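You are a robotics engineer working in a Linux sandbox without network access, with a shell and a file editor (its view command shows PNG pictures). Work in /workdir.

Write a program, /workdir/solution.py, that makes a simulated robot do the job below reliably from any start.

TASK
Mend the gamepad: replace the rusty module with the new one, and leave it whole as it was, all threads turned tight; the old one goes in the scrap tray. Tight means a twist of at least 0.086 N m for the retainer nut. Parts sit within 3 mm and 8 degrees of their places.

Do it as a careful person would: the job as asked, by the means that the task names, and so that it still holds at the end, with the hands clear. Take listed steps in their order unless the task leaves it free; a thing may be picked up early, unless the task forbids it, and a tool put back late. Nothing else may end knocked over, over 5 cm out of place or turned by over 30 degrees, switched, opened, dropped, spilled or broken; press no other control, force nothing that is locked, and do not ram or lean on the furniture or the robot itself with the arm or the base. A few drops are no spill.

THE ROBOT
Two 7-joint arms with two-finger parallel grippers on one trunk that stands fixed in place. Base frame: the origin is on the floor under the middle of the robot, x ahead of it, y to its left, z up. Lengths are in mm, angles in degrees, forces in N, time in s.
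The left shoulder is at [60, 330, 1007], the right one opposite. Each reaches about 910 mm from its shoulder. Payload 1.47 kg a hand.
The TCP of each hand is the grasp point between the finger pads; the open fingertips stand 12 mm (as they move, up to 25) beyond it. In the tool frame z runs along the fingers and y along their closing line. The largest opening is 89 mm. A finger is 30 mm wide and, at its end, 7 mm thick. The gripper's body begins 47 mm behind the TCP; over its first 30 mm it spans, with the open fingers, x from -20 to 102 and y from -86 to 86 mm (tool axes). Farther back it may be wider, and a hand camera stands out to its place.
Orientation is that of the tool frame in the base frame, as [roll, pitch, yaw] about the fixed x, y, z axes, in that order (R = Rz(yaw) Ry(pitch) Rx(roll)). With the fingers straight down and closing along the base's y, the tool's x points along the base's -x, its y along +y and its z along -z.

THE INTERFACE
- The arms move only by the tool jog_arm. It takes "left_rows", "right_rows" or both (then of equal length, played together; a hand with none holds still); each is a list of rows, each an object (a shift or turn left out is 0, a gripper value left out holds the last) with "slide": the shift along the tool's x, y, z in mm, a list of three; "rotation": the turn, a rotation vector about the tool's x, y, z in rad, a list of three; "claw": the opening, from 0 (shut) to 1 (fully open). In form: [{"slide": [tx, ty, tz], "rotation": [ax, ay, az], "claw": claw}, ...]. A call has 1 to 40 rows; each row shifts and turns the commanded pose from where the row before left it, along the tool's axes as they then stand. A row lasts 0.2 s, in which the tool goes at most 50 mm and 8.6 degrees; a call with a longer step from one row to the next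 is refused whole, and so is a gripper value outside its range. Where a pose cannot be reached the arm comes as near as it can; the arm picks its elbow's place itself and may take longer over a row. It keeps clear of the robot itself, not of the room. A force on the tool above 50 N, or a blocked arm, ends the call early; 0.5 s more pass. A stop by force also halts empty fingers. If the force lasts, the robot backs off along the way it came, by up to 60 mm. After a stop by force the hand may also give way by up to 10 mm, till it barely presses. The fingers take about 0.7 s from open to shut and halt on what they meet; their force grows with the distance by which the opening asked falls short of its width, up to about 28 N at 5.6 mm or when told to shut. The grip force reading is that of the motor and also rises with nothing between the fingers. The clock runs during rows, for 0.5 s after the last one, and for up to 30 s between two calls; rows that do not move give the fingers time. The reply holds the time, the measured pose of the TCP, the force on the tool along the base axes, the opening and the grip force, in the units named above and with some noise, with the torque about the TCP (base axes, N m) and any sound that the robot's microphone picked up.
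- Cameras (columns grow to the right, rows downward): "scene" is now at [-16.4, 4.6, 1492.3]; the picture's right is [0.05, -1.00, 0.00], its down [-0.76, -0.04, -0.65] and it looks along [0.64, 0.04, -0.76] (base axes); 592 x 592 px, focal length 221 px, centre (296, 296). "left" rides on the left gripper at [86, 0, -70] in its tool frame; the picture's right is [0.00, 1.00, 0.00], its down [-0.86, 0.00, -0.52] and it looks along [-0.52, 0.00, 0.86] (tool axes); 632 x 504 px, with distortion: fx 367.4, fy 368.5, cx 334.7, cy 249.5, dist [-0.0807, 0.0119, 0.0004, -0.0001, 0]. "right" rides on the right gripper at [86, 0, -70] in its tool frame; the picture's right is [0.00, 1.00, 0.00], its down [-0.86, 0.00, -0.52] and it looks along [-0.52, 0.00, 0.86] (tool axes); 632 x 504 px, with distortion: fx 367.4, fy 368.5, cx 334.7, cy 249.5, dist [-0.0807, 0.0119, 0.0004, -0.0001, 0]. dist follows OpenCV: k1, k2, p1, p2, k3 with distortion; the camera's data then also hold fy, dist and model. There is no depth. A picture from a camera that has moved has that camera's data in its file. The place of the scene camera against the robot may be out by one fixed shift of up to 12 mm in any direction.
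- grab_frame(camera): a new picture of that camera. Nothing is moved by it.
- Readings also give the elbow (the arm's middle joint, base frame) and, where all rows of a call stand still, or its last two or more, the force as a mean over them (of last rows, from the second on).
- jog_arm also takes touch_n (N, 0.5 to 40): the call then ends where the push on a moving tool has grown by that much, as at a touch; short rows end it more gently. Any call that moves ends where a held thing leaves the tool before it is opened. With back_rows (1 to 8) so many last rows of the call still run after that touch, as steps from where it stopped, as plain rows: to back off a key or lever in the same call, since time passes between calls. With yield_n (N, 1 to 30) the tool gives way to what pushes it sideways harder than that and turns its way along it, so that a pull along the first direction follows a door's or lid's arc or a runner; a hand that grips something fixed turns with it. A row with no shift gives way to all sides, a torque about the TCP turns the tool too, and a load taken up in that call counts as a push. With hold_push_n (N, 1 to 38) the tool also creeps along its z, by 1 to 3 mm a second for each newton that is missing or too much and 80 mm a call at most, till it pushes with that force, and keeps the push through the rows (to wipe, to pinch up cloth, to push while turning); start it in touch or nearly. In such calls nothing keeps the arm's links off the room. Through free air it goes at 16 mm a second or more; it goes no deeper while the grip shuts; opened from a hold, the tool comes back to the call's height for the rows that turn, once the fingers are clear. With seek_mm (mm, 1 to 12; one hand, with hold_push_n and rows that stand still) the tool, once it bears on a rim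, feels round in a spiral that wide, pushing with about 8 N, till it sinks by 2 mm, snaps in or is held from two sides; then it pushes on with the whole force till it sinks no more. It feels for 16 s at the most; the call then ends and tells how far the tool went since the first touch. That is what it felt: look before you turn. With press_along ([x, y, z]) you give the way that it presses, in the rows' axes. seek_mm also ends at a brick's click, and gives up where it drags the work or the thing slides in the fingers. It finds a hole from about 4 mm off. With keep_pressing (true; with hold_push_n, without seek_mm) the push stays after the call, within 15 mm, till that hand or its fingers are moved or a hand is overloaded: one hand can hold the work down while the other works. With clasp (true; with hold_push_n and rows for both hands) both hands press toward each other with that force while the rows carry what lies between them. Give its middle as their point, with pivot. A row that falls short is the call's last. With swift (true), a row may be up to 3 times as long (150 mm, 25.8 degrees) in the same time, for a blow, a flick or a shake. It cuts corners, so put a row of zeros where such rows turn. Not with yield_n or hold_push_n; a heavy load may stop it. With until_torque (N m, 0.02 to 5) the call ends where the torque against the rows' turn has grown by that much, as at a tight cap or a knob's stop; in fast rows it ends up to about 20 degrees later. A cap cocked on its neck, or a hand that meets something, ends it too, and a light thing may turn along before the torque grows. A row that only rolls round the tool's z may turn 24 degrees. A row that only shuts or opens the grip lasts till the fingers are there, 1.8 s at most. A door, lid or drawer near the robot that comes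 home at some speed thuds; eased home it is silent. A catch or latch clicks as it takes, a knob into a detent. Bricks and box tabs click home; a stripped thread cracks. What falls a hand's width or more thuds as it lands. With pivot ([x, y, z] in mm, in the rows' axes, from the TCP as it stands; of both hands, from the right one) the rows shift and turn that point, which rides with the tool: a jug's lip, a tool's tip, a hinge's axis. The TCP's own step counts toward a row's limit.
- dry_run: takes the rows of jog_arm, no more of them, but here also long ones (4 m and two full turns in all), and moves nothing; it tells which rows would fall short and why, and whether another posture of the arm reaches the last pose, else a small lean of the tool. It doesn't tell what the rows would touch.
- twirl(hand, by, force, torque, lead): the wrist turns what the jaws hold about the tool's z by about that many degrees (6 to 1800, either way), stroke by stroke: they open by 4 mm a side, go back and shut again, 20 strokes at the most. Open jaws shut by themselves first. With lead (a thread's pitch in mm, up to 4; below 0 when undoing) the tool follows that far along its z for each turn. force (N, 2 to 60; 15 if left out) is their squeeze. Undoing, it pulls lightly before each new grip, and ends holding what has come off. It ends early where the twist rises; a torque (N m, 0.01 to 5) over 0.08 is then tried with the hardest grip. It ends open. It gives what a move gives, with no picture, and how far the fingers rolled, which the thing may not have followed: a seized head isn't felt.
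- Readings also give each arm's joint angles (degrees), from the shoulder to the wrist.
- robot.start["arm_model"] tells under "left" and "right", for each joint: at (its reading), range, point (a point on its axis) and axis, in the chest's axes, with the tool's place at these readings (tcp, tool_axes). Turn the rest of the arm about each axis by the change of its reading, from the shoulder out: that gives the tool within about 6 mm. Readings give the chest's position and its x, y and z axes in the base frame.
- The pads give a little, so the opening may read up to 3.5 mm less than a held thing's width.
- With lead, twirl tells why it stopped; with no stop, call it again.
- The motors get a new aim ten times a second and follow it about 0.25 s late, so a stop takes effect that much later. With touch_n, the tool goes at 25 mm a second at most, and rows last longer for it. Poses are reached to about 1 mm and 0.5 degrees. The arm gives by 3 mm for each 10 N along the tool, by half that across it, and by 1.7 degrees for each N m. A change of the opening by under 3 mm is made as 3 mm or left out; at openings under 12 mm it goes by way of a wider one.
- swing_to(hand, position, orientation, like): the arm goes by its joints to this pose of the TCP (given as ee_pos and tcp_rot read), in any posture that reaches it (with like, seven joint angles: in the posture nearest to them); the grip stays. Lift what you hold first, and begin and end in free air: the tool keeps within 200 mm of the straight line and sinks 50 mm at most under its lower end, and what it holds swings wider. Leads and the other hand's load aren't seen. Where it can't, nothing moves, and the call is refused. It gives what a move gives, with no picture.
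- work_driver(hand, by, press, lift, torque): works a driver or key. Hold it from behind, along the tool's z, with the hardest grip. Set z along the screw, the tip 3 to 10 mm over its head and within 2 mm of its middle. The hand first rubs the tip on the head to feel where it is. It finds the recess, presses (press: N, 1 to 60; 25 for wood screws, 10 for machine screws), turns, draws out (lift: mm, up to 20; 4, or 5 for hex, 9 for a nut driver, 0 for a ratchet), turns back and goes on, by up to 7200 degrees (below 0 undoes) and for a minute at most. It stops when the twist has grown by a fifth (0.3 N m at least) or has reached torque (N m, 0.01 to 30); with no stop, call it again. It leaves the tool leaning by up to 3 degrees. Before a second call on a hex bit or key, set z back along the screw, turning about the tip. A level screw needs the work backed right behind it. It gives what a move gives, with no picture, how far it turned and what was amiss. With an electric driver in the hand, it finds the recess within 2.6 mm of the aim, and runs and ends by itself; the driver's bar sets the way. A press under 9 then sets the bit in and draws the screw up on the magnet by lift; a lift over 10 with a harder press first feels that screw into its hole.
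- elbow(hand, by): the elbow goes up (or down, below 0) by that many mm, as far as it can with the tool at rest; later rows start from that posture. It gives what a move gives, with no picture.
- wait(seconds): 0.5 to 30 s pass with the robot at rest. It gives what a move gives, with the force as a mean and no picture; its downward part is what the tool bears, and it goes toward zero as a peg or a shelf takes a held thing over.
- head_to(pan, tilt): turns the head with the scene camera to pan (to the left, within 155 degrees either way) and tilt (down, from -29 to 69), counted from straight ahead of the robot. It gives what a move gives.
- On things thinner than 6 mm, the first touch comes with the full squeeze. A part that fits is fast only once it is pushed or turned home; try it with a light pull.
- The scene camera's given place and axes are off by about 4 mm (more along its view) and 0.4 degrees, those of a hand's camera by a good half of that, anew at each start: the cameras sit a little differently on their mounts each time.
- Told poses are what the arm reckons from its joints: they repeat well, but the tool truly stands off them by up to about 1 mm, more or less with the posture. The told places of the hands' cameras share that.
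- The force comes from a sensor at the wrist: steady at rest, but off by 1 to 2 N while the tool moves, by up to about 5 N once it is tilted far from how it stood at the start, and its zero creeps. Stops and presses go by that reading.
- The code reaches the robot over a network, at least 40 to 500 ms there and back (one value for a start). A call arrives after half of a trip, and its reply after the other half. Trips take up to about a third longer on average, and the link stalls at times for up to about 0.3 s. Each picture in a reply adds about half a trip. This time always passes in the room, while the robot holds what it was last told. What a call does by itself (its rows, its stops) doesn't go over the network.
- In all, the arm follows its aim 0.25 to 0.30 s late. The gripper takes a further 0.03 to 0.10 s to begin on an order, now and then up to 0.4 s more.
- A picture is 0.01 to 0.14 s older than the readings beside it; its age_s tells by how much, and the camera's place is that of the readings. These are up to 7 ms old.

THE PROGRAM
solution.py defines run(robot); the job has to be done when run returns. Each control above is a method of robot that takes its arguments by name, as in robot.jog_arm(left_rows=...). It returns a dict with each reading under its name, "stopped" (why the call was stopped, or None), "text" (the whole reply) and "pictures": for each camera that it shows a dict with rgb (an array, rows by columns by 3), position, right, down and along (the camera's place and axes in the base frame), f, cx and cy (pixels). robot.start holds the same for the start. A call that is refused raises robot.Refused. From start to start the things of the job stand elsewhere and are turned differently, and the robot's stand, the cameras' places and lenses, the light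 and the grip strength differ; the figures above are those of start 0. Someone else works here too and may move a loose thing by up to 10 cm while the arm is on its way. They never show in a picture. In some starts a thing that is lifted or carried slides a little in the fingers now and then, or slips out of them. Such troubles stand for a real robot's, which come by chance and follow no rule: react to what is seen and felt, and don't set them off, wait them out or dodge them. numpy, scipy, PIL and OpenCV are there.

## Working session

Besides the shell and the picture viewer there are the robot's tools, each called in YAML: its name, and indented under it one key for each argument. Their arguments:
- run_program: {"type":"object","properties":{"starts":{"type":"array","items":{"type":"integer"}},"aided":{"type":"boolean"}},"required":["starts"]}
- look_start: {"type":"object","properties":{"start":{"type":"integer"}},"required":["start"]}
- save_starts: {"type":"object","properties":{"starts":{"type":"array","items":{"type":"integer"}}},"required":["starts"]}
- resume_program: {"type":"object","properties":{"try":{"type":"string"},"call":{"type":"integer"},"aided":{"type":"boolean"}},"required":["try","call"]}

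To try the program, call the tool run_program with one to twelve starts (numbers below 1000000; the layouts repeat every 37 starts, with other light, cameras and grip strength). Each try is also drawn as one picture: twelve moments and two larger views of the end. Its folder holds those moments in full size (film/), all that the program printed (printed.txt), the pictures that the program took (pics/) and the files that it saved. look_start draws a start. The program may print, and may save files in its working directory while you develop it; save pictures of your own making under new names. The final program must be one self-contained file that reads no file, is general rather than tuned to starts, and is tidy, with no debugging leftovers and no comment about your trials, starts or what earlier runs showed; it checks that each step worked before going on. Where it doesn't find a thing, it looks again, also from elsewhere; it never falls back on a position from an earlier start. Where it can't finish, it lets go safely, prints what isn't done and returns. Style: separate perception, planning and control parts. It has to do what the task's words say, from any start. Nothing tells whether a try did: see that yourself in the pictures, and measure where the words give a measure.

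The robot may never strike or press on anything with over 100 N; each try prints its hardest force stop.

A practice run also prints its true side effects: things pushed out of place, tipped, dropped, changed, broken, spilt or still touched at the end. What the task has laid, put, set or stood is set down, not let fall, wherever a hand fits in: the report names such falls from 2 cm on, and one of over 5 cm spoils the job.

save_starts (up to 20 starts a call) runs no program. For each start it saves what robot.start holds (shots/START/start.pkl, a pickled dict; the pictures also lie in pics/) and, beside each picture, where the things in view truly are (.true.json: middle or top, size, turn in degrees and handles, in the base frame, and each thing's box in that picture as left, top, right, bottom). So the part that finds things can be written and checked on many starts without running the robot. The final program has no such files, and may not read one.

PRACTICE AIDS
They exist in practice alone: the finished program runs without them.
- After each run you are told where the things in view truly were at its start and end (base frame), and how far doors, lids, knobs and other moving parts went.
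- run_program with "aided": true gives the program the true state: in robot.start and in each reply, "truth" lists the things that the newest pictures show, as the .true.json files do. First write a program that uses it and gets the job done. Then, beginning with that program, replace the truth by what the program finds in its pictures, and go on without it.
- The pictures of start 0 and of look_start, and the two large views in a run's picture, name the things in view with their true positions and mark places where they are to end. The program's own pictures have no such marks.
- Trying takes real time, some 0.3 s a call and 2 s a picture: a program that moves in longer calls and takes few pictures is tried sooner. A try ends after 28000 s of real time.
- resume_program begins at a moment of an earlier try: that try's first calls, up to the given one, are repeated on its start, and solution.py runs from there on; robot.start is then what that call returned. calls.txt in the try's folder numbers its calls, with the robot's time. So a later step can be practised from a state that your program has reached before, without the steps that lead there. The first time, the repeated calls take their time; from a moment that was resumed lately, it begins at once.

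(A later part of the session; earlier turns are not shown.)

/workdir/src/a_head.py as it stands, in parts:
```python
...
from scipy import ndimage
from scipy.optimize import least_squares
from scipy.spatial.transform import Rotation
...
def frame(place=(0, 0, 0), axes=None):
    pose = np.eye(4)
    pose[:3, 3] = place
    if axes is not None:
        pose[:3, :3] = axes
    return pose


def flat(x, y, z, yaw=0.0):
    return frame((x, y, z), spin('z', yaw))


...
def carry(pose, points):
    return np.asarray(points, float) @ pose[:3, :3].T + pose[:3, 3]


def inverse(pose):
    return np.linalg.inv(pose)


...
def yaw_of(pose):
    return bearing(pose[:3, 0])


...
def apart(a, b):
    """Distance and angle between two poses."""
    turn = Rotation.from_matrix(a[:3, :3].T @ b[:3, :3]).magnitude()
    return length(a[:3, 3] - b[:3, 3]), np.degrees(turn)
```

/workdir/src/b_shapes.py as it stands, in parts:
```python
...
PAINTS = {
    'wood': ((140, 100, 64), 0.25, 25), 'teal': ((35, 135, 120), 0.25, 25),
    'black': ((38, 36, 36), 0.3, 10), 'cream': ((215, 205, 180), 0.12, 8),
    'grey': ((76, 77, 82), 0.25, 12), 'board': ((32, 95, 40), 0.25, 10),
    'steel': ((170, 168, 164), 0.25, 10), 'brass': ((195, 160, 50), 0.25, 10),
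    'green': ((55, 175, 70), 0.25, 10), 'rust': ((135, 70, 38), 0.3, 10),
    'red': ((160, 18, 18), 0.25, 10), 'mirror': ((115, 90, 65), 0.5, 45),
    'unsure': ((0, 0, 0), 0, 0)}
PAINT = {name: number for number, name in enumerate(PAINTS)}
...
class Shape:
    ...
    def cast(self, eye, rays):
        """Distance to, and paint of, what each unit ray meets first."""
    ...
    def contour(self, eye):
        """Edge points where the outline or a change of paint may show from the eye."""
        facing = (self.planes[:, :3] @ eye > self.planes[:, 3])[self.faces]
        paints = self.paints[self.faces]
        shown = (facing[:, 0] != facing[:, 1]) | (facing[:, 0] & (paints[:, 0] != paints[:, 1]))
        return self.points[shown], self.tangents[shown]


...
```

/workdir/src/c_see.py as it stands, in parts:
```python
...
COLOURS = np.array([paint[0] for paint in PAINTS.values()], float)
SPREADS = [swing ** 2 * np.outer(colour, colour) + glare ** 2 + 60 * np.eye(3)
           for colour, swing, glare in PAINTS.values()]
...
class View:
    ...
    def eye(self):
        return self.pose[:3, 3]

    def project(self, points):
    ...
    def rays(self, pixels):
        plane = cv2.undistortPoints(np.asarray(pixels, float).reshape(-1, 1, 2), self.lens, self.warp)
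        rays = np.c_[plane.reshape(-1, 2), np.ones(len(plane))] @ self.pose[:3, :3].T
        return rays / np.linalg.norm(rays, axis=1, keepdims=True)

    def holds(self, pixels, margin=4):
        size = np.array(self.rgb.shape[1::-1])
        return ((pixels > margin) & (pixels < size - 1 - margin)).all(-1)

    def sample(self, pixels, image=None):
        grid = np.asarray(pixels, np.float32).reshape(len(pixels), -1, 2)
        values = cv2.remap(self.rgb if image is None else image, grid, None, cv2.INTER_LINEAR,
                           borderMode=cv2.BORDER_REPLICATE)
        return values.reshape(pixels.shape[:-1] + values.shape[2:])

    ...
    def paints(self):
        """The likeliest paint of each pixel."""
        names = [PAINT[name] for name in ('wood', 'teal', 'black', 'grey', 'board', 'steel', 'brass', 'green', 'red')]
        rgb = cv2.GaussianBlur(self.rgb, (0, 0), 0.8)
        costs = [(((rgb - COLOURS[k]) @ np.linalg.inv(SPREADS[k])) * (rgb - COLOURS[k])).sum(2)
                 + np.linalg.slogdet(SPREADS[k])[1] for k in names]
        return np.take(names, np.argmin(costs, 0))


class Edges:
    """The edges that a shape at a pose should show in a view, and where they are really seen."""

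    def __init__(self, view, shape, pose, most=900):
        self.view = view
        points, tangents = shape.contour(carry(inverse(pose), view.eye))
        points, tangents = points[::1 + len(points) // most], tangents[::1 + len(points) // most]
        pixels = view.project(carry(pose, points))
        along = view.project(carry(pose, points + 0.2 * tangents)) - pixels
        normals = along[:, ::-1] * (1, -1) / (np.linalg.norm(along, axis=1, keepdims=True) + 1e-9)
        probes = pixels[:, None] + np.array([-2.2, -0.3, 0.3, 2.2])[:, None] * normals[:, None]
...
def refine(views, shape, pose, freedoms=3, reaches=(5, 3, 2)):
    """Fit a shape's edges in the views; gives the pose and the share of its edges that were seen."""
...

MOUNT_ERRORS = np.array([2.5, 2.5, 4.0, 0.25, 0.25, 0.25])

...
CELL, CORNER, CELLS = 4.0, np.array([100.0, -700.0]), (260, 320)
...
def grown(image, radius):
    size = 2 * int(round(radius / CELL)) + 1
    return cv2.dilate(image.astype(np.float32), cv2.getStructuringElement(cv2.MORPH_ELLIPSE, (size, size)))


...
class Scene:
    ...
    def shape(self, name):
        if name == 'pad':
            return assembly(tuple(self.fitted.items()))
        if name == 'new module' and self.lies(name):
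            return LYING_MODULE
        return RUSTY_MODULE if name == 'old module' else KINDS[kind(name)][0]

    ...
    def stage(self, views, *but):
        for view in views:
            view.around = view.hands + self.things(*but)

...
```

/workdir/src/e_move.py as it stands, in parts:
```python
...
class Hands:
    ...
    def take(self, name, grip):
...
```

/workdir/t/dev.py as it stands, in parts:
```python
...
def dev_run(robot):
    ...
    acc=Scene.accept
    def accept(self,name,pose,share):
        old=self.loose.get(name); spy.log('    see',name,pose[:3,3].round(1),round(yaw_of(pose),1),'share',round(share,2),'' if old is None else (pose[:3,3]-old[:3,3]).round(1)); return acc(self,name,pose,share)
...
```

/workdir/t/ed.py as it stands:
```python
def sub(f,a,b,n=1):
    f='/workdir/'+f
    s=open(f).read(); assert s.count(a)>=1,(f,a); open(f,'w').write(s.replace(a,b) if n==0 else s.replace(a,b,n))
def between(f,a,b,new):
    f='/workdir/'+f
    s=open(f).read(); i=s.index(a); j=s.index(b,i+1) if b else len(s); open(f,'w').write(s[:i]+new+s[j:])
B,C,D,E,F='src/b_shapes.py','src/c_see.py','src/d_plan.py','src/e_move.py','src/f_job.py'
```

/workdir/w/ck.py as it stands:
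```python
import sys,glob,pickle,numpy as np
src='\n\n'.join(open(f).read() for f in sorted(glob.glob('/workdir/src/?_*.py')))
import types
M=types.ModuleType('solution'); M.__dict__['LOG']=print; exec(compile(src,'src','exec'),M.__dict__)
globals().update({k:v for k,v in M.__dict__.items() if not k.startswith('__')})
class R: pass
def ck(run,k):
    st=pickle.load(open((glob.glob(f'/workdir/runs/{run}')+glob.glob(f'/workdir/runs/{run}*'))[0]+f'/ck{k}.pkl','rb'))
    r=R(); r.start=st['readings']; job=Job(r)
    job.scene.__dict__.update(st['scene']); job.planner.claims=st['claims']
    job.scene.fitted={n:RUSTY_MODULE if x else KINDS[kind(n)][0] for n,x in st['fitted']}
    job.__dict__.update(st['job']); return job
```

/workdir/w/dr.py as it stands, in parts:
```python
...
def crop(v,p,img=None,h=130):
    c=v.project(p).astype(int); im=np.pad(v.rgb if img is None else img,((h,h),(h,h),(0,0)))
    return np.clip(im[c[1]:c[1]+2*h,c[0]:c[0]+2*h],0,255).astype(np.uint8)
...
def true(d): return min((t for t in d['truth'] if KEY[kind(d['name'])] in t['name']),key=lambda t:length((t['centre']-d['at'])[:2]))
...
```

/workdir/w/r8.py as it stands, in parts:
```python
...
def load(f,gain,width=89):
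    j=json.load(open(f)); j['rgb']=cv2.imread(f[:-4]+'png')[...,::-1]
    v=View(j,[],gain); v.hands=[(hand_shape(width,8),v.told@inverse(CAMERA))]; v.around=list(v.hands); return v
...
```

View /workdir/v/a.png

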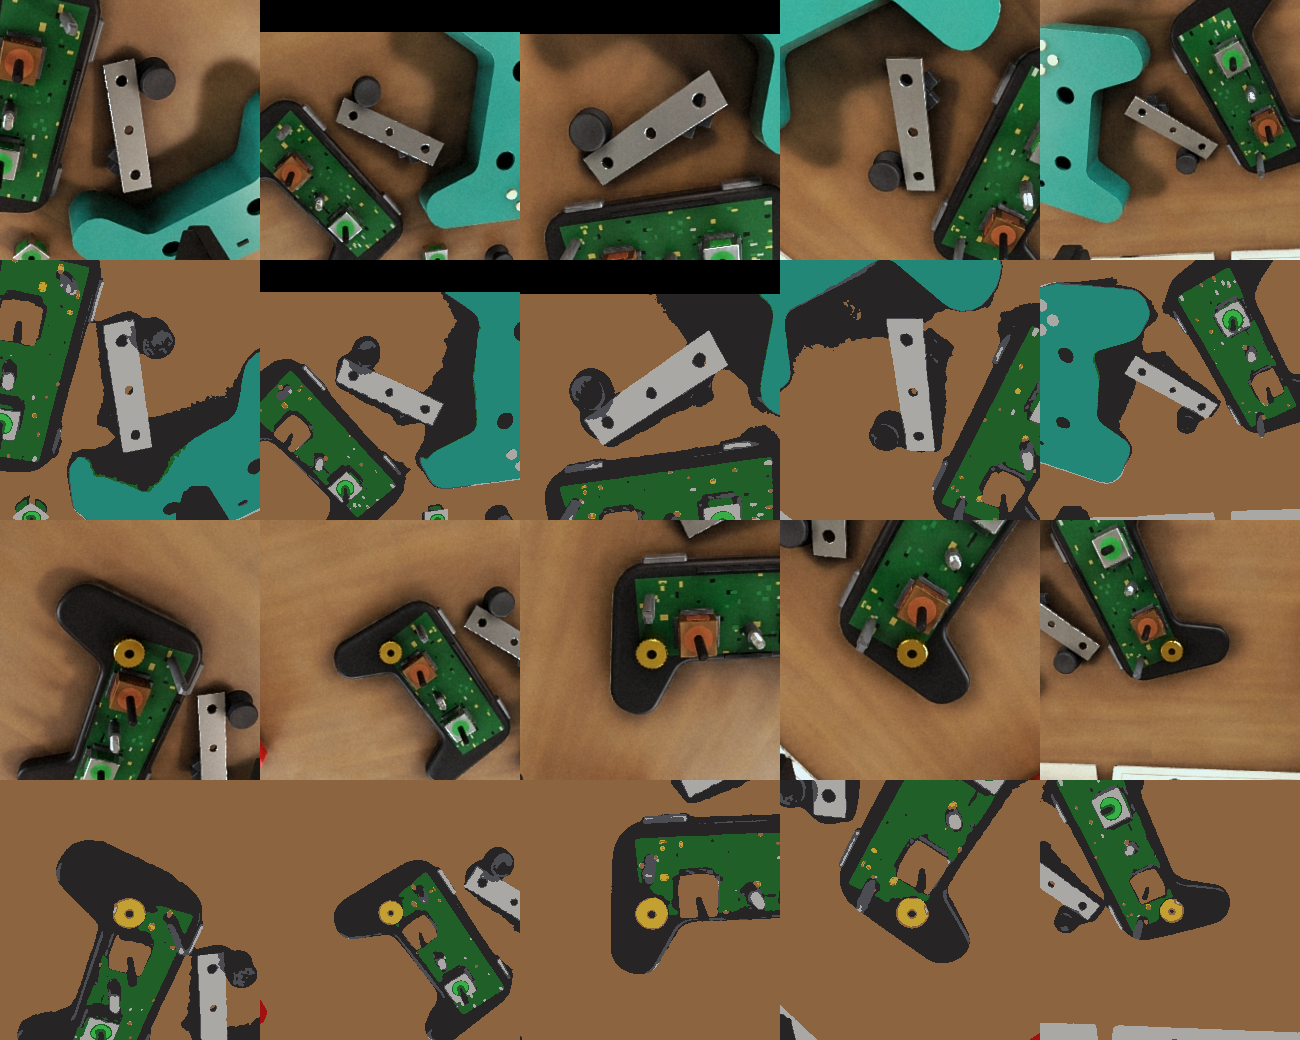

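```bash
cd /workdir && PYTHONPATH=t python3 - <<'EOF'
from ed import *
sub('src/a_head.py','from scipy.optimize import least_squares','from scipy.optimize import differential_evolution, least_squares')
sub(B,"""'mirror': ((115, 90, 65), 0.5, 45),
    'unsure'""","""'mirror': ((115, 90, 65), 0.5, 45),
    'shade': ((50, 34, 20), 0.35, 2), 'unsure'""")
between(C,"        names = [PAINT[name] for name in ('wood'","\n\nclass Edges",'''        names = [number for name, number in PAINT.items() if name not in ('cream', 'mirror', 'unsure')]
        rgb = cv2.GaussianBlur(self.rgb, (0, 0), 0.8)
        costs = [(((rgb - COLOURS[k]) @ np.linalg.inv(SPREADS[k])) * (rgb - COLOURS[k])).sum(2)
                 + np.linalg.slogdet(SPREADS[k])[1] for k in names]
        paints = np.take(names, np.argmin(costs, 0))
        return np.where(paints == PAINT['shade'], PAINT['wood'], paints)
''')
EOF
cat > w/pp.py <<'EOF'
from r8 import *
import glob
fs=sys.argv[1:]
ims=[]
for f in fs:
    run=f.split('/pics')[0]; st=pickle.load(open(run+'/ck3.pkl','rb')); v=load(f,st['scene']['gain'])
    ims.append(np.vstack([np.clip(v.rgb,0,255),COLOURS[v.paints]]).astype(np.uint8)[::2,::2])
cv2.imwrite('/workdir/v/a.png',np.vstack([np.hstack(ims[i:i+4]) for i in range(0,len(ims),4)])[...,::-1])
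EOF
cat w/r8.py | head -12; cd w; F=""; for s in 6 8 9 10 11 12 13 16; do n=$(ls ../runs/040_start$s/pics/*right.json | wc -l); F="$F $(ls ../runs/040_start$s/pics/*right.json | sed -n "$((n*55/100))p")"; done; python3 pp.py $F
```

```text
from ck import *
import json,re,cv2
def view_of(d,n,gain,width=89):
    fs=sorted(glob.glob(f'{d}/pics/*_right.json')); return fs
def load(f,gain,width=89):
    j=json.load(open(f)); j['rgb']=cv2.imread(f[:-4]+'png')[...,::-1]
    v=View(j,[],gain); v.hands=[(hand_shape(width,8),v.told@inverse(CAMERA))]; v.around=list(v.hands); return v
if __name__=='__main__':
  for run in ('039_start4','039_start1','039_start6','039_start26','039_start21','039_start16'):
    d='/workdir/runs/'+run; job=ck(run+'/' if run.endswith('t1') else run,1); S=job.scene; j2=ck(run+'/' if run.endswith('t1') else run,2).scene
    S.level(j2.top)
    fs=sorted(glob.glob(f'{d}/pics/*_right.json'))[5:10]
```

View /workdir/v/a.png

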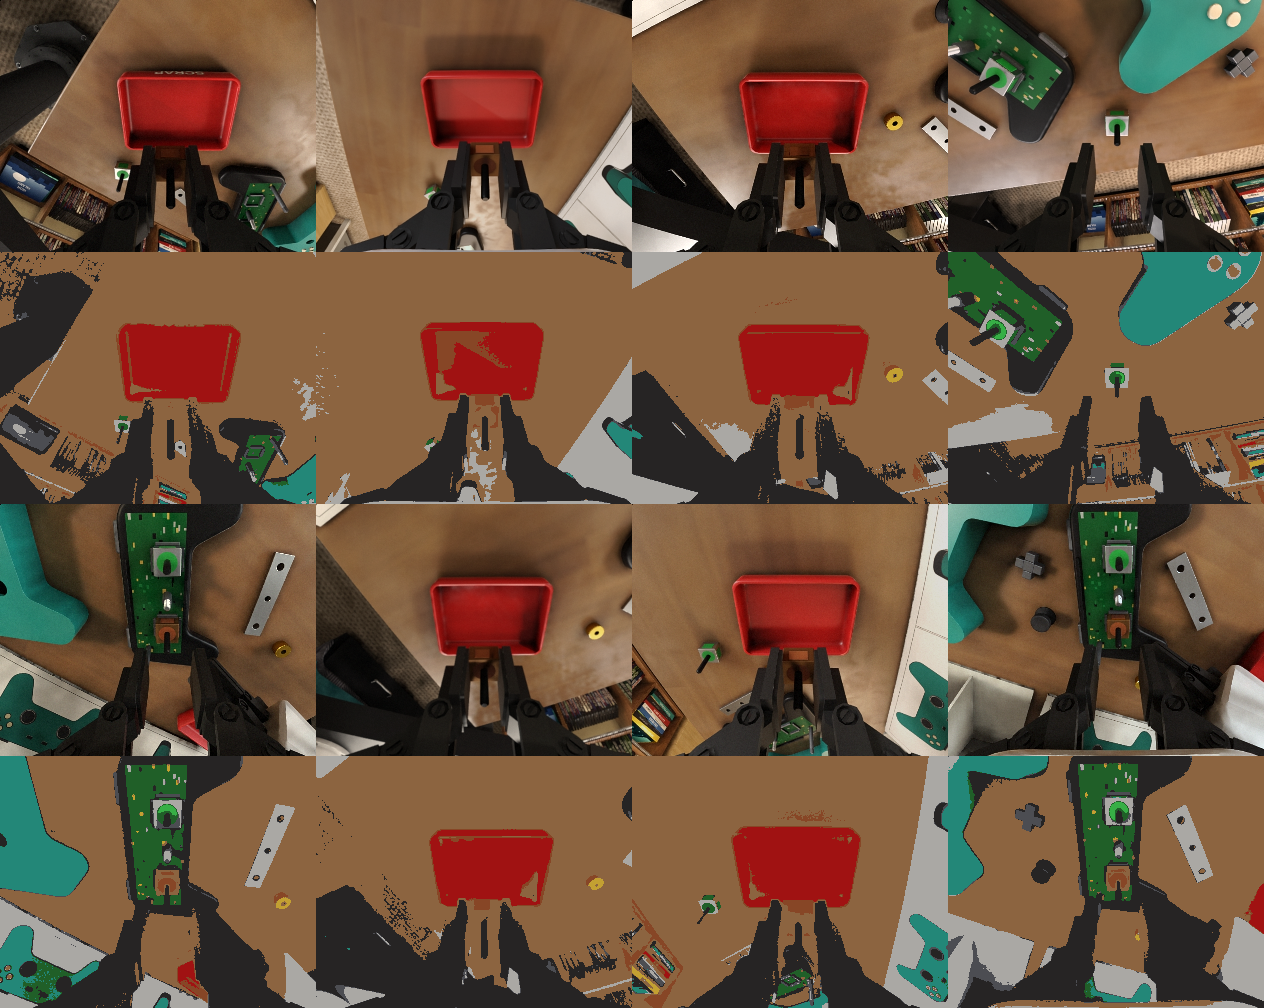

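```bash
cd /workdir && PYTHONPATH=t python3 - <<'EOF'
from ed import *
sub(C,'''MOUNT_ERRORS =''','''VAGUE = [PAINT['mirror'], PAINT['unsure']]
LIKENESS = np.eye(len(PAINTS))
for one, other in (('black', 'grey'), ('grey', 'steel'), ('green', 'board'), ('brass', 'rust'), ('cream', 'steel')):
    LIKENESS[PAINT[one], PAINT[other]] = LIKENESS[PAINT[other], PAINT[one]] = 0.6


class Leftover:
    """For a coarse grid of a view's rays, how much better each paint would explain them than the known things do."""

    def __init__(self, view, step=4):
        seen = view.paints[::step, ::step]
        self.view, self.step, self.size = view, step, seen.shape
        self.rays = view.rays(np.indices(self.size)[::-1].reshape(2, -1).T * step)
        self.depth, known = view.cast(view.around, self.rays)
        explained = np.where(np.isin(known, VAGUE), 0.8, LIKENESS[seen.ravel(), known])[:, None]
        self.gains = LIKENESS[seen.ravel()] - explained
        self.gains[:, VAGUE] = 0.5 * (1 - explained)

    def votes(self, shape, points):
        """How much unexplained paint of the shape shows round each of the points."""
        clues = self.gains[:, np.setdiff1d(shape.paints, VAGUE)].max(1).clip(0).reshape(self.size)
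        pixels = self.view.project(points)
        blur = 5 * self.view.lens[0, 0] / (self.view.eye[2] - points[..., 2].mean()) / self.step
        return self.view.holds(pixels) * self.view.sample(pixels / self.step, ndimage.gaussian_filter(clues, blur))

    def near(self, point, radius):
        """A few hundred of the rays that pass near a point, with their depths and gains."""
        picks = np.flatnonzero(np.linalg.norm(np.cross(self.rays, point - self.view.eye), axis=1) < radius)
        picks = np.random.default_rng(0).permutation(picks)[:600]
        return self.view, self.rays[picks], self.depth[picks], self.gains[picks]


def tumbled(leftovers, shape, point, floor):
    """The pose in any attitude near a point that best explains the views, and the share of it that does."""
    samples = [leftover.near(point, 1.7 * shape.radius + 4) for leftover in leftovers]

    def posed(guess):
        return frame(point + guess[:3], Rotation.from_rotvec(guess[3:]).as_matrix()) @ frame(-shape.middle)

    def gains(pose):
        casts = [(*view.cast([(shape, pose)], rays), depth, table) for view, rays, depth, table in samples]
        return np.concatenate([table[np.arange(len(own)), paint][own < depth + 3] for own, paint, depth, table in casts])

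    def misfit(guess):
        pose = posed(guess)
        return 10 * max(0.0, floor - 1 - carry(pose, shape.corners)[:, 2].min()) - gains(pose).sum()

    span = 0.7 * shape.radius + 4
    fit = differential_evolution(misfit, [(-span, span)] * 2 + [(-16, 16)] + [(-np.pi, np.pi)] * 3,
                                 maxiter=70, popsize=12, seed=0, polish=False)
    pose = posed(fit.x)
    return pose, gains(pose).sum() / (len(gains(pose)) + 10)


MOUNT_ERRORS =''')
sub(C,'''    def accept(self''','''    def clue(self, views, name):
        """The point over the bench where most views show paint of a lost thing, and what they leave unexplained."""
        self.stage(views, name)
        leftovers = [Leftover(view) for view in views]
        spots = np.argwhere((grown(self.bare, 8) > 0) & (self.heights < 20)) * CELL + CORNER
        points = np.stack([np.c_[spots, np.full(len(spots), self.top + height)] for height in range(4, 64, 5)])
        votes = np.sort([leftover.votes(self.shape(name), points) for leftover in leftovers], 0)[1:-1].sum(0)
        return points.reshape(-1, 3)[votes.argmax()], leftovers

    def spot(self, views, name):
        """Look in views from all round for a part that may have fallen anyhow and on anything."""
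        point, leftovers = self.clue(views, name)
        rough, share = tumbled(leftovers, self.shape(name), point, self.top)
        fine, edges = refine(views, self.shape(name), rough, 6)
        LOG('    spot', name, point, 'share', round(share, 2), 'edges', round(edges, 2), apart(fine, rough))
        if share > 0.3:
            self.loose[name] = fine if edges > 0.5 and apart(fine, rough)[0] < 6 else rough
        return share > 0.3

    def accept(self''')
EOF
cat > w/dr2.py <<'EOF'
from dr import *
import time
np.set_printoptions(precision=1,suppress=True)
rows=[]
def outline(v,shape,pose,img):
    p,_=shape.contour(carry(inverse(pose),v.eye))
    for x,y in v.project(carry(pose,p)).round().astype(int):
        if 0<=x<632 and 0<=y<504: img[y,x]=(255,0,255)
    return img
for run in sys.argv[1:]:
  for d,S,vs in load(run):
    n=d['name']; t=true(d); S.loose[n]=flat(*d['at']); t0=time.time(); ok=S.spot(vs,n); p=S.loose[n]; sh=S.shape(n)
    print(n,ok,'err',carry(p,sh.middle)-t['centre'],'tilt',round(np.degrees(np.arccos(p[2,2]))),t['tilt'],'yaw',round(yaw_of(p)),t['yaw'],round(time.time()-t0),'s')
    rows.append(np.hstack([crop(v,t['centre'],outline(v,sh,p,v.rgb.copy()),100) for v in (vs*2)[:5]]))
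cv2.imwrite('/workdir/v/a.png',np.vstack(rows)[...,::-1])
EOF
cd w && python3 dr2.py 045
```

```text
Traceback (most recent call last):
  File "/workdir/w/dr2.py", line 12, in <module>
    n=d['name']; t=true(d); S.loose[n]=flat(*d['at']); t0=time.time(); ok=S.spot(vs,n); p=S.loose[n]; sh=S.shape(n)
                                                                          ~~~~~~^^^^^^
  File "src", line 768, in spot
  File "src", line 763, in clue
  File "src", line 572, in votes
  File "src", line 400, in sample
cv2.error: OpenCV(4.12.0) /io/opencv/modules/imgproc/src/imgwarp.cpp:1713: error: (-215:Assertion failed) dst.cols < SHRT_MAX && dst.rows < SHRT_MAX && src.cols < SHRT_MAX && src.rows < SHRT_MAX in function 'remap'
```

```bash
cd /workdir && wc -l src/*.py && cat src/a_head.py src/b_shapes.py
```

```text
   86 src/a_head.py
  243 src/b_shapes.py
  447 src/c_see.py
  335 src/d_plan.py
  303 src/e_move.py
  338 src/f_job.py
 1752 total
"""Mend the gamepad: swap its rusty stick module for the new one.

The right hand does the work and carries the camera that is used; the left hand holds the pad
down while parts are pulled off. The file has four parts: the shapes of the things, perception,
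planning and control; the steps of the job follow at the end. Units are mm, degrees and N.
"""
from collections import namedtuple
from copy import copy
from functools import cached_property, lru_cache, partial
from itertools import islice, product

import cv2
import numpy as np
from scipy import ndimage
from scipy.optimize import differential_evolution, least_squares
from scipy.spatial.transform import Rotation

UP = np.array([0.0, 0.0, 1.0])


class Trouble(Exception):
    """A step did not work out."""


class Slip(Trouble):
    """The hand has lost what it held."""


def spin(axis, degrees):
    return Rotation.from_euler(axis, degrees, degrees=True).as_matrix()


def frame(place=(0, 0, 0), axes=None):
    pose = np.eye(4)
    pose[:3, 3] = place
    if axes is not None:
        pose[:3, :3] = axes
    return pose


def flat(x, y, z, yaw=0.0):
    return frame((x, y, z), spin('z', yaw))


def moved(pose, shift):
    return frame(shift) @ pose


def carry(pose, points):
    return np.asarray(points, float) @ pose[:3, :3].T + pose[:3, 3]


def inverse(pose):
    return np.linalg.inv(pose)


def bearing(vector):
    return np.degrees(np.arctan2(vector[1], vector[0]))


def heading(degrees):
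    return np.array([np.cos(np.radians(degrees)), np.sin(np.radians(degrees)), 0.0])


def yaw_of(pose):
    return bearing(pose[:3, 0])


def wrap(degrees, period=360.0):
    return (degrees + period / 2) % period - period / 2


def length(vector):
    return float(np.linalg.norm(vector))


def unit(vector):
    return np.asarray(vector, float) / length(vector)


def apart(a, b):
    """Distance and angle between two poses."""
    turn = Rotation.from_matrix(a[:3, :3].T @ b[:3, :3]).magnitude()
    return length(a[:3, 3] - b[:3, 3]), np.degrees(turn)


# ======================================================================================
# Shapes: each thing is a set of convex solids, with its origin in the middle of its foot
# ======================================================================================

# Colour, and how far it swings with the light and towards white with glare.
PAINTS = {
    'wood': ((140, 100, 64), 0.25, 25), 'teal': ((35, 135, 120), 0.25, 25),
    'black': ((38, 36, 36), 0.3, 10), 'cream': ((215, 205, 180), 0.12, 8),
    'grey': ((76, 77, 82), 0.25, 12), 'board': ((32, 95, 40), 0.25, 10),
    'steel': ((170, 168, 164), 0.25, 10), 'brass': ((195, 160, 50), 0.25, 10),
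    'green': ((55, 175, 70), 0.25, 10), 'rust': ((135, 70, 38), 0.3, 10),
    'red': ((160, 18, 18), 0.25, 10), 'mirror': ((115, 90, 65), 0.5, 45),
    'shade': ((50, 34, 20), 0.35, 2), 'unsure': ((0, 0, 0), 0, 0)}
PAINT = {name: number for number, name in enumerate(PAINTS)}


def box(half_x, half_y, x=0.0, y=0.0):
    return np.array([(1, 1), (-1, 1), (-1, -1), (1, -1)]) * (half_x, half_y) + (x, y)


def disc(radius, x=0.0, y=0.0):
    angles = np.linspace(0, 2 * np.pi, 28 if radius > 5 else 16, endpoint=False)
    return radius * np.c_[np.cos(angles), np.sin(angles)] + (x, y)


def prism(outline, low, high, side, ends=None, taper=1.0, pose=np.eye(4)):
    """A convex solid over an outline that runs anticlockwise."""
    middle = outline.mean(0)
    top = middle + (outline - middle) * taper
    ones = np.ones(len(outline))
    return (carry(pose, np.c_[outline, low * ones]), carry(pose, np.c_[top, high * ones]),
            PAINT[side], PAINT[ends or side])


def patch(outline, height, paint, pose=np.eye(4)):
    return prism(outline, height - 0.1, height + 0.05, paint, pose=pose)


class Shape:
    """Convex solids, kept as bounding planes for ray casting and as points along their edges."""

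    def __init__(self, solids, spacing=1.2):
        self.solids = solids
        self.corners = np.vstack([np.vstack(solid[:2]) for solid in solids])
        self.middle = (self.corners.min(0) + self.corners.max(0)) / 2
        self.radius = np.linalg.norm(self.corners - self.middle, axis=1).max()
        planes, paints, edges, self.firsts = [], [], [], []
        for low, high, side, ends in solids:
            count, first = len(low), len(planes)
            axis = unit(np.cross(low[1] - low[0], low[2] - low[1]))
            self.firsts.append(first)
            for i in range(count):
                j = (i + 1) % count
                normal = unit(np.cross(low[j] - low[i], high[i] - low[i]))
                planes.append((*normal, normal @ low[i]))
                edges += [(low[i], low[j], first + i, first + count),
                          (high[i], high[j], first + i, first + count + 1),
                          (low[j], high[j], first + i, first + j)]
            planes += [(*-axis, -axis @ low[0]), (*axis, axis @ high[0])]
            paints += [side] * count + [ends] * 2
        self.planes, self.paints = np.array(planes), np.array(paints)
        self.owner = np.searchsorted(self.firsts, np.arange(len(planes)), 'right') - 1
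        points, tangents, faces = [], [], []
        for start, end, *pair in edges:
            count = max(1, round(length(end - start) / spacing))
            points += [start + (end - start) * (k + 0.5) / count for k in range(count)]
            tangents += [unit(end - start)] * count
            faces += [pair] * count
        self.points, self.tangents, self.faces = map(np.array, (points, tangents, faces))

    def centre(self, paint):
        """The middle of the solids that bear this paint."""
        corners = np.vstack([np.vstack(solid[:2]) for solid in self.solids if PAINT[paint] in solid[2:]])
        return (corners.min(0) + corners.max(0)) / 2

    def cast(self, eye, rays):
        """Distance to, and paint of, what each unit ray meets first."""
        depth, paint = np.full(len(rays), np.inf), np.zeros(len(rays), int)
        offset = self.middle - eye
        near = np.flatnonzero(offset @ offset - (rays @ offset) ** 2 < self.radius ** 2)
        if len(near):
            slope = self.planes[:, :3] @ rays[near].T
            slope[np.abs(slope) < 1e-9] = 1e-9
            reach = (self.planes[:, 3] - self.planes[:, :3] @ eye)[:, None] / slope
            entries = np.where(slope < 0, reach, -np.inf)
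            enter = np.maximum.reduceat(entries, self.firsts)
            leave = np.minimum.reduceat(np.where(slope > 0, reach, np.inf), self.firsts)
            enter[(enter > leave) | (enter < 0)] = np.inf
            depth[near] = enter.min(0)
            met = self.owner[:, None] == enter.argmin(0)
            paint[near] = self.paints[np.where(met, entries, -np.inf).argmax(0)]
        return depth, paint

    def contour(self, eye):
        """Edge points where the outline or a change of paint may show from the eye."""
        facing = (self.planes[:, :3] @ eye > self.planes[:, 3])[self.faces]
        paints = self.paints[self.faces]
        shown = (facing[:, 0] != facing[:, 1]) | (facing[:, 0] & (paints[:, 0] != paints[:, 1]))
        return self.points[shown], self.tangents[shown]


# The gamepad's own axes: x to its right, y to its back, z up from the bench.
HALF_OUTLINE = np.array([
    (31, -11), (35, -11.5), (38, -13), (41, -16.5), (52.5, -37.3), (55.5, -41.6), (59, -44.1), (63, -45.5),
    (67.5, -45.5), (72, -44.3), (75.7, -42.1), (79.4, -38.9), (82.3, -34.4), (83.4, -29), (82.5, -20),
    (75.9, 25.5), (74.9, 31), (73.2, 35.9), (70, 40.6), (65.8, 44.1), (61, 46.2), (55, 47)])


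def casing(inset, low, high, side, ends):
    """The gamepad's outline, split into convex solids."""
    def mirrored(points):
        return points[::-1] * (-1, 1)

    ahead = np.gradient(HALF_OUTLINE, axis=0)
    half = HALF_OUTLINE - inset * ahead[:, ::-1] * (1, -1) / np.linalg.norm(ahead, axis=1, keepdims=True)
    pieces = [half[3:]] + [half[[k, k + 1, -1]] for k in range(3)]
    pieces += [mirrored(piece) for piece in pieces] + [np.vstack([half[[0, -1]], mirrored(half[[0, -1]])])]
    return [prism(piece, low, high, side, ends) for piece in pieces]


def module(metal, lid, mark, lying=False):
    """A stick module; its metal sides mirror the bench, but for the one that faces up when it lies."""
    sides = [frame(axes=spin('xz', (90, turn))) for turn in (0, 90, 180, 270)]
    return Shape([prism(box(10, 10), 0, 14, metal, lid), patch(disc(7.4), 14, mark),
                  *[patch(box(10, 7, 0, 7), 10, lid, side) for side in sides[3:] if lying],
                  *[patch(box(6, 3.5, 0, 7.5), 10.05, mark, side) for side in sides],
                  prism(disc(2.5), 14, 38.5, 'black'), prism(disc(2.5), 38.5, 40, 'black', taper=0.5)], 0.8)


BODY = Shape([
    *casing(0.6, 2.9, 12.2, 'black', 'black'), prism(box(62, 22, 0, 17), 12.2, 14.4, 'unsure', 'board'),
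    prism(box(30, 1, 0, 42), 12, 17, 'black'), prism(box(14, 1, 0, -6.5), 12, 17, 'black'),
    prism(box(12, 2.5, 45, 46), 4, 12, 'unsure'), prism(box(12, 2.5, -45, 46), 4, 12, 'unsure'),
    prism(disc(3.2, -55, 28), 14, 52, 'unsure'), prism(disc(3.6, 0, 9), 14, 40, 'unsure'),
    *[prism(box(9, 1.2, 0, 11.6), 14, 17.3, 'grey', pose=flat(x, 9, 0, turn))
      for x in (-30, 30) for turn in (0, 90, 180, 270)]])
SHELL = Shape([
    *casing(0, 0, 32, 'teal', 'teal'),
    *[prism(disc(3.9, 55 + x, 28 + y), 32, 33.5, 'cream') for x, y in ((9, 0), (-9, 0), (0, 9), (0, -9))],
    *[prism(box(3.75, 1.8, x, 33), 32, 32.75, 'black') for x in (-12, 12)],
    *[patch(disc(6, x, 9), 32, 'black') for x in (-30, 30)], patch(disc(3.5, -55, 28), 32, 'unsure')])
CAP = Shape([prism(disc(11), 0, 1.6, 'black'), prism(disc(5.5), 1.6, 11.4, 'black'),
             prism(disc(9.45), 11.4, 16.4, 'black')], 0.8)
CROSS = Shape([prism(box(11.3, 3.9), 0, 10, 'grey'), prism(box(3.9, 11.3), 0, 10, 'grey')], 0.8)
NUT = Shape([prism(disc(8.5), 0, 10, 'brass'), patch(disc(2.6), 10, 'unsure')], 0.8)
BAR = Shape([prism(box(41, 9), 0, 4, 'unsure', 'steel'), *[patch(disc(3, x, 0), 4, 'unsure') for x in (-30, 0, 30)]])
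SOUND_MODULE, RUSTY_MODULE = module('mirror', 'steel', 'green'), module('unsure', 'rust', 'rust')
LYING_MODULE = module('mirror', 'steel', 'green', lying=True)
TRAY = Shape([prism(box(54, 39), 0, 4, 'red'),
              *[prism(box(55, 2.5, 0, y), 0, 22, 'red') for y in (-37.5, 37.5)],
              *[prism(box(2.5, 40, x, 0), 0, 22, 'red') for x in (-52.5, 52.5)]], 2.5)

# For each thing: its shape, the paint that gives it away, and the turn after which it looks the same.
KINDS = {'pad': (BODY, 'teal', 360), 'tray': (TRAY, 'red', 180), 'shell': (SHELL, 'teal', 360),
         'cap': (CAP, 'black', 0), 'cross': (CROSS, 'grey', 90), 'nut': (NUT, 'brass', 0),
         'bar': (BAR, 'steel', 180), 'module': (SOUND_MODULE, 'green', 90)}
SEATS = {'left module': flat(-30, 9, 14), 'right module': flat(30, 9, 14), 'bar': flat(0, 9, 28),
         'nut': flat(0, 9, 32), 'shell': flat(0, 0, 14), 'cross': flat(-55, 28, 46.2),
         'left cap': flat(-30, 9, 46.4), 'right cap': flat(30, 9, 46.4)}
ON_ITS_SIDE = frame((-7, 0, 10), spin('y', 90))


def kind(name):
    return name.split()[-1]


@lru_cache
def assembly(parts):
    """The gamepad with these (name, shape) parts in their seats, less what the shell hides."""
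    solids = list(BODY.solids)
    for name, shape in parts:
        solids += [(carry(SEATS[name], low), carry(SEATS[name], high), *paints) for low, high, *paints in shape.solids]
    if 'shell' in dict(parts):
        solids = [solid for solid in solids if not 14 < solid[1][:, 2].max() < 45]
    return Shape(solids, 1.6)


def hand_boxes(opening):
    """The hand as boxes (pose in the tool frame, half sizes); the fingers come first."""
    def between(low, high):
        return frame(np.add(low, high) / 2), np.abs(np.subtract(high, low)) / 2

    half, tip = opening / 2, fingertip(opening)
    boxes = []
    for sign in (1, -1):
        boxes += [between((-15.5, sign * half, tip - 42), (15.5, sign * (half + 6.5), tip)),
                  between((-10, sign * half, tip - 42), (10, sign * (half + 13), tip - 8)),
                  between((-13, sign * max(half - 8, 0), -50), (13, sign * (half + 14), tip - 40)),
                  (frame((0, sign * (half + 28.5), tip - 56), spin('x', -sign * 33.7)), np.array([13, 26.5, 7]))]
    return boxes + [between(*corners) for corners in (
        ((-25, -50, -80), (30, 50, -43)), ((-38, -50, -190), (38, 50, -80)), ((-58, -20, -120), (-33, 20, -82)),
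        ((74, -13, -97), (110, 13, -65)), ((36, -5, -124), (80, 5, -88)), ((-45, -45, -290), (45, 45, -190)))]


def fingertip(opening):
    """How far the fingertips stand beyond the TCP."""
    return np.interp(opening, (0, 20, 40, 55, 70, 89), (24.9, 25.7, 24.6, 22.6, 19.2, 12.7))


@lru_cache
def hand_shape(opening, count=None):
    return Shape([prism(box(x, y), -z, z, 'unsure', pose=pose) for pose, (x, y, z) in hand_boxes(opening)[:count]], 50)


@lru_cache
def hand_points(opening):
    """Points all over the hand, closer together on the fingers."""
    clouds = []
    for pose, half in hand_boxes(opening):
        spacing = 10 if pose[2, 3] > -45 else 22
        grid = np.stack(np.meshgrid(*[np.linspace(-h, h, int(2 * h / spacing) + 2) for h in half]), -1).reshape(-1, 3)
        clouds.append(carry(pose, grid[(np.abs(grid) > half - 0.01).any(1)]))
    return np.vstack(clouds)


def arm_joints(pose, shoulder, elbow=None):
    """Where the hand's root, the wrist and the elbow are; an elbow that is not given is taken to point up."""
    root, axis = carry(pose, -247 * UP), pose[:3, 2]
    wrist, bend = root, elbow
    for _ in range(3):
        if elbow is None:
            way, span = unit(shoulder - wrist), np.clip(length(shoulder - wrist), 100, 648)
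            along = (span ** 2 + 351 ** 2 - 298 ** 2) / (2 * span)
            bend = wrist + along * way + np.sqrt(351 ** 2 - along ** 2) * unit(UP - way[2] * way)
        wrist = root + 76 * unit(bend - root - axis * (axis @ (bend - root)) + 1e-6)
    return root, wrist, bend


def forearm_gap(joints, others):
    """The least distance between the middle lines of two forearms."""
    a, b = (np.vstack([np.linspace(start, end, 12) for start, end in zip(arm, arm[1:])]) for arm in (joints, others))
    return np.linalg.norm(a[:, None] - b, axis=2).min()


BALL = np.vstack([np.c_[disc(1) * np.sqrt(1 - z * z), np.full(16, z)] for z in (-0.95, -0.6, 0, 0.6, 0.95)])


def arm_points(pose, opening, shoulder, elbow=None):
    """Points over a hand at a pose, and over the links of its arm."""
    joints = [*arm_joints(pose, shoulder, elbow), shoulder]
    links = [(np.linspace(start, end, count)[:, None] + radius * BALL).reshape(-1, 3)
             for start, end, count, radius in zip(joints, joints[1:], (3, 12, 6), (55, 80, 70))]
    return np.vstack([carry(pose, hand_points(round(opening))), *links])
```

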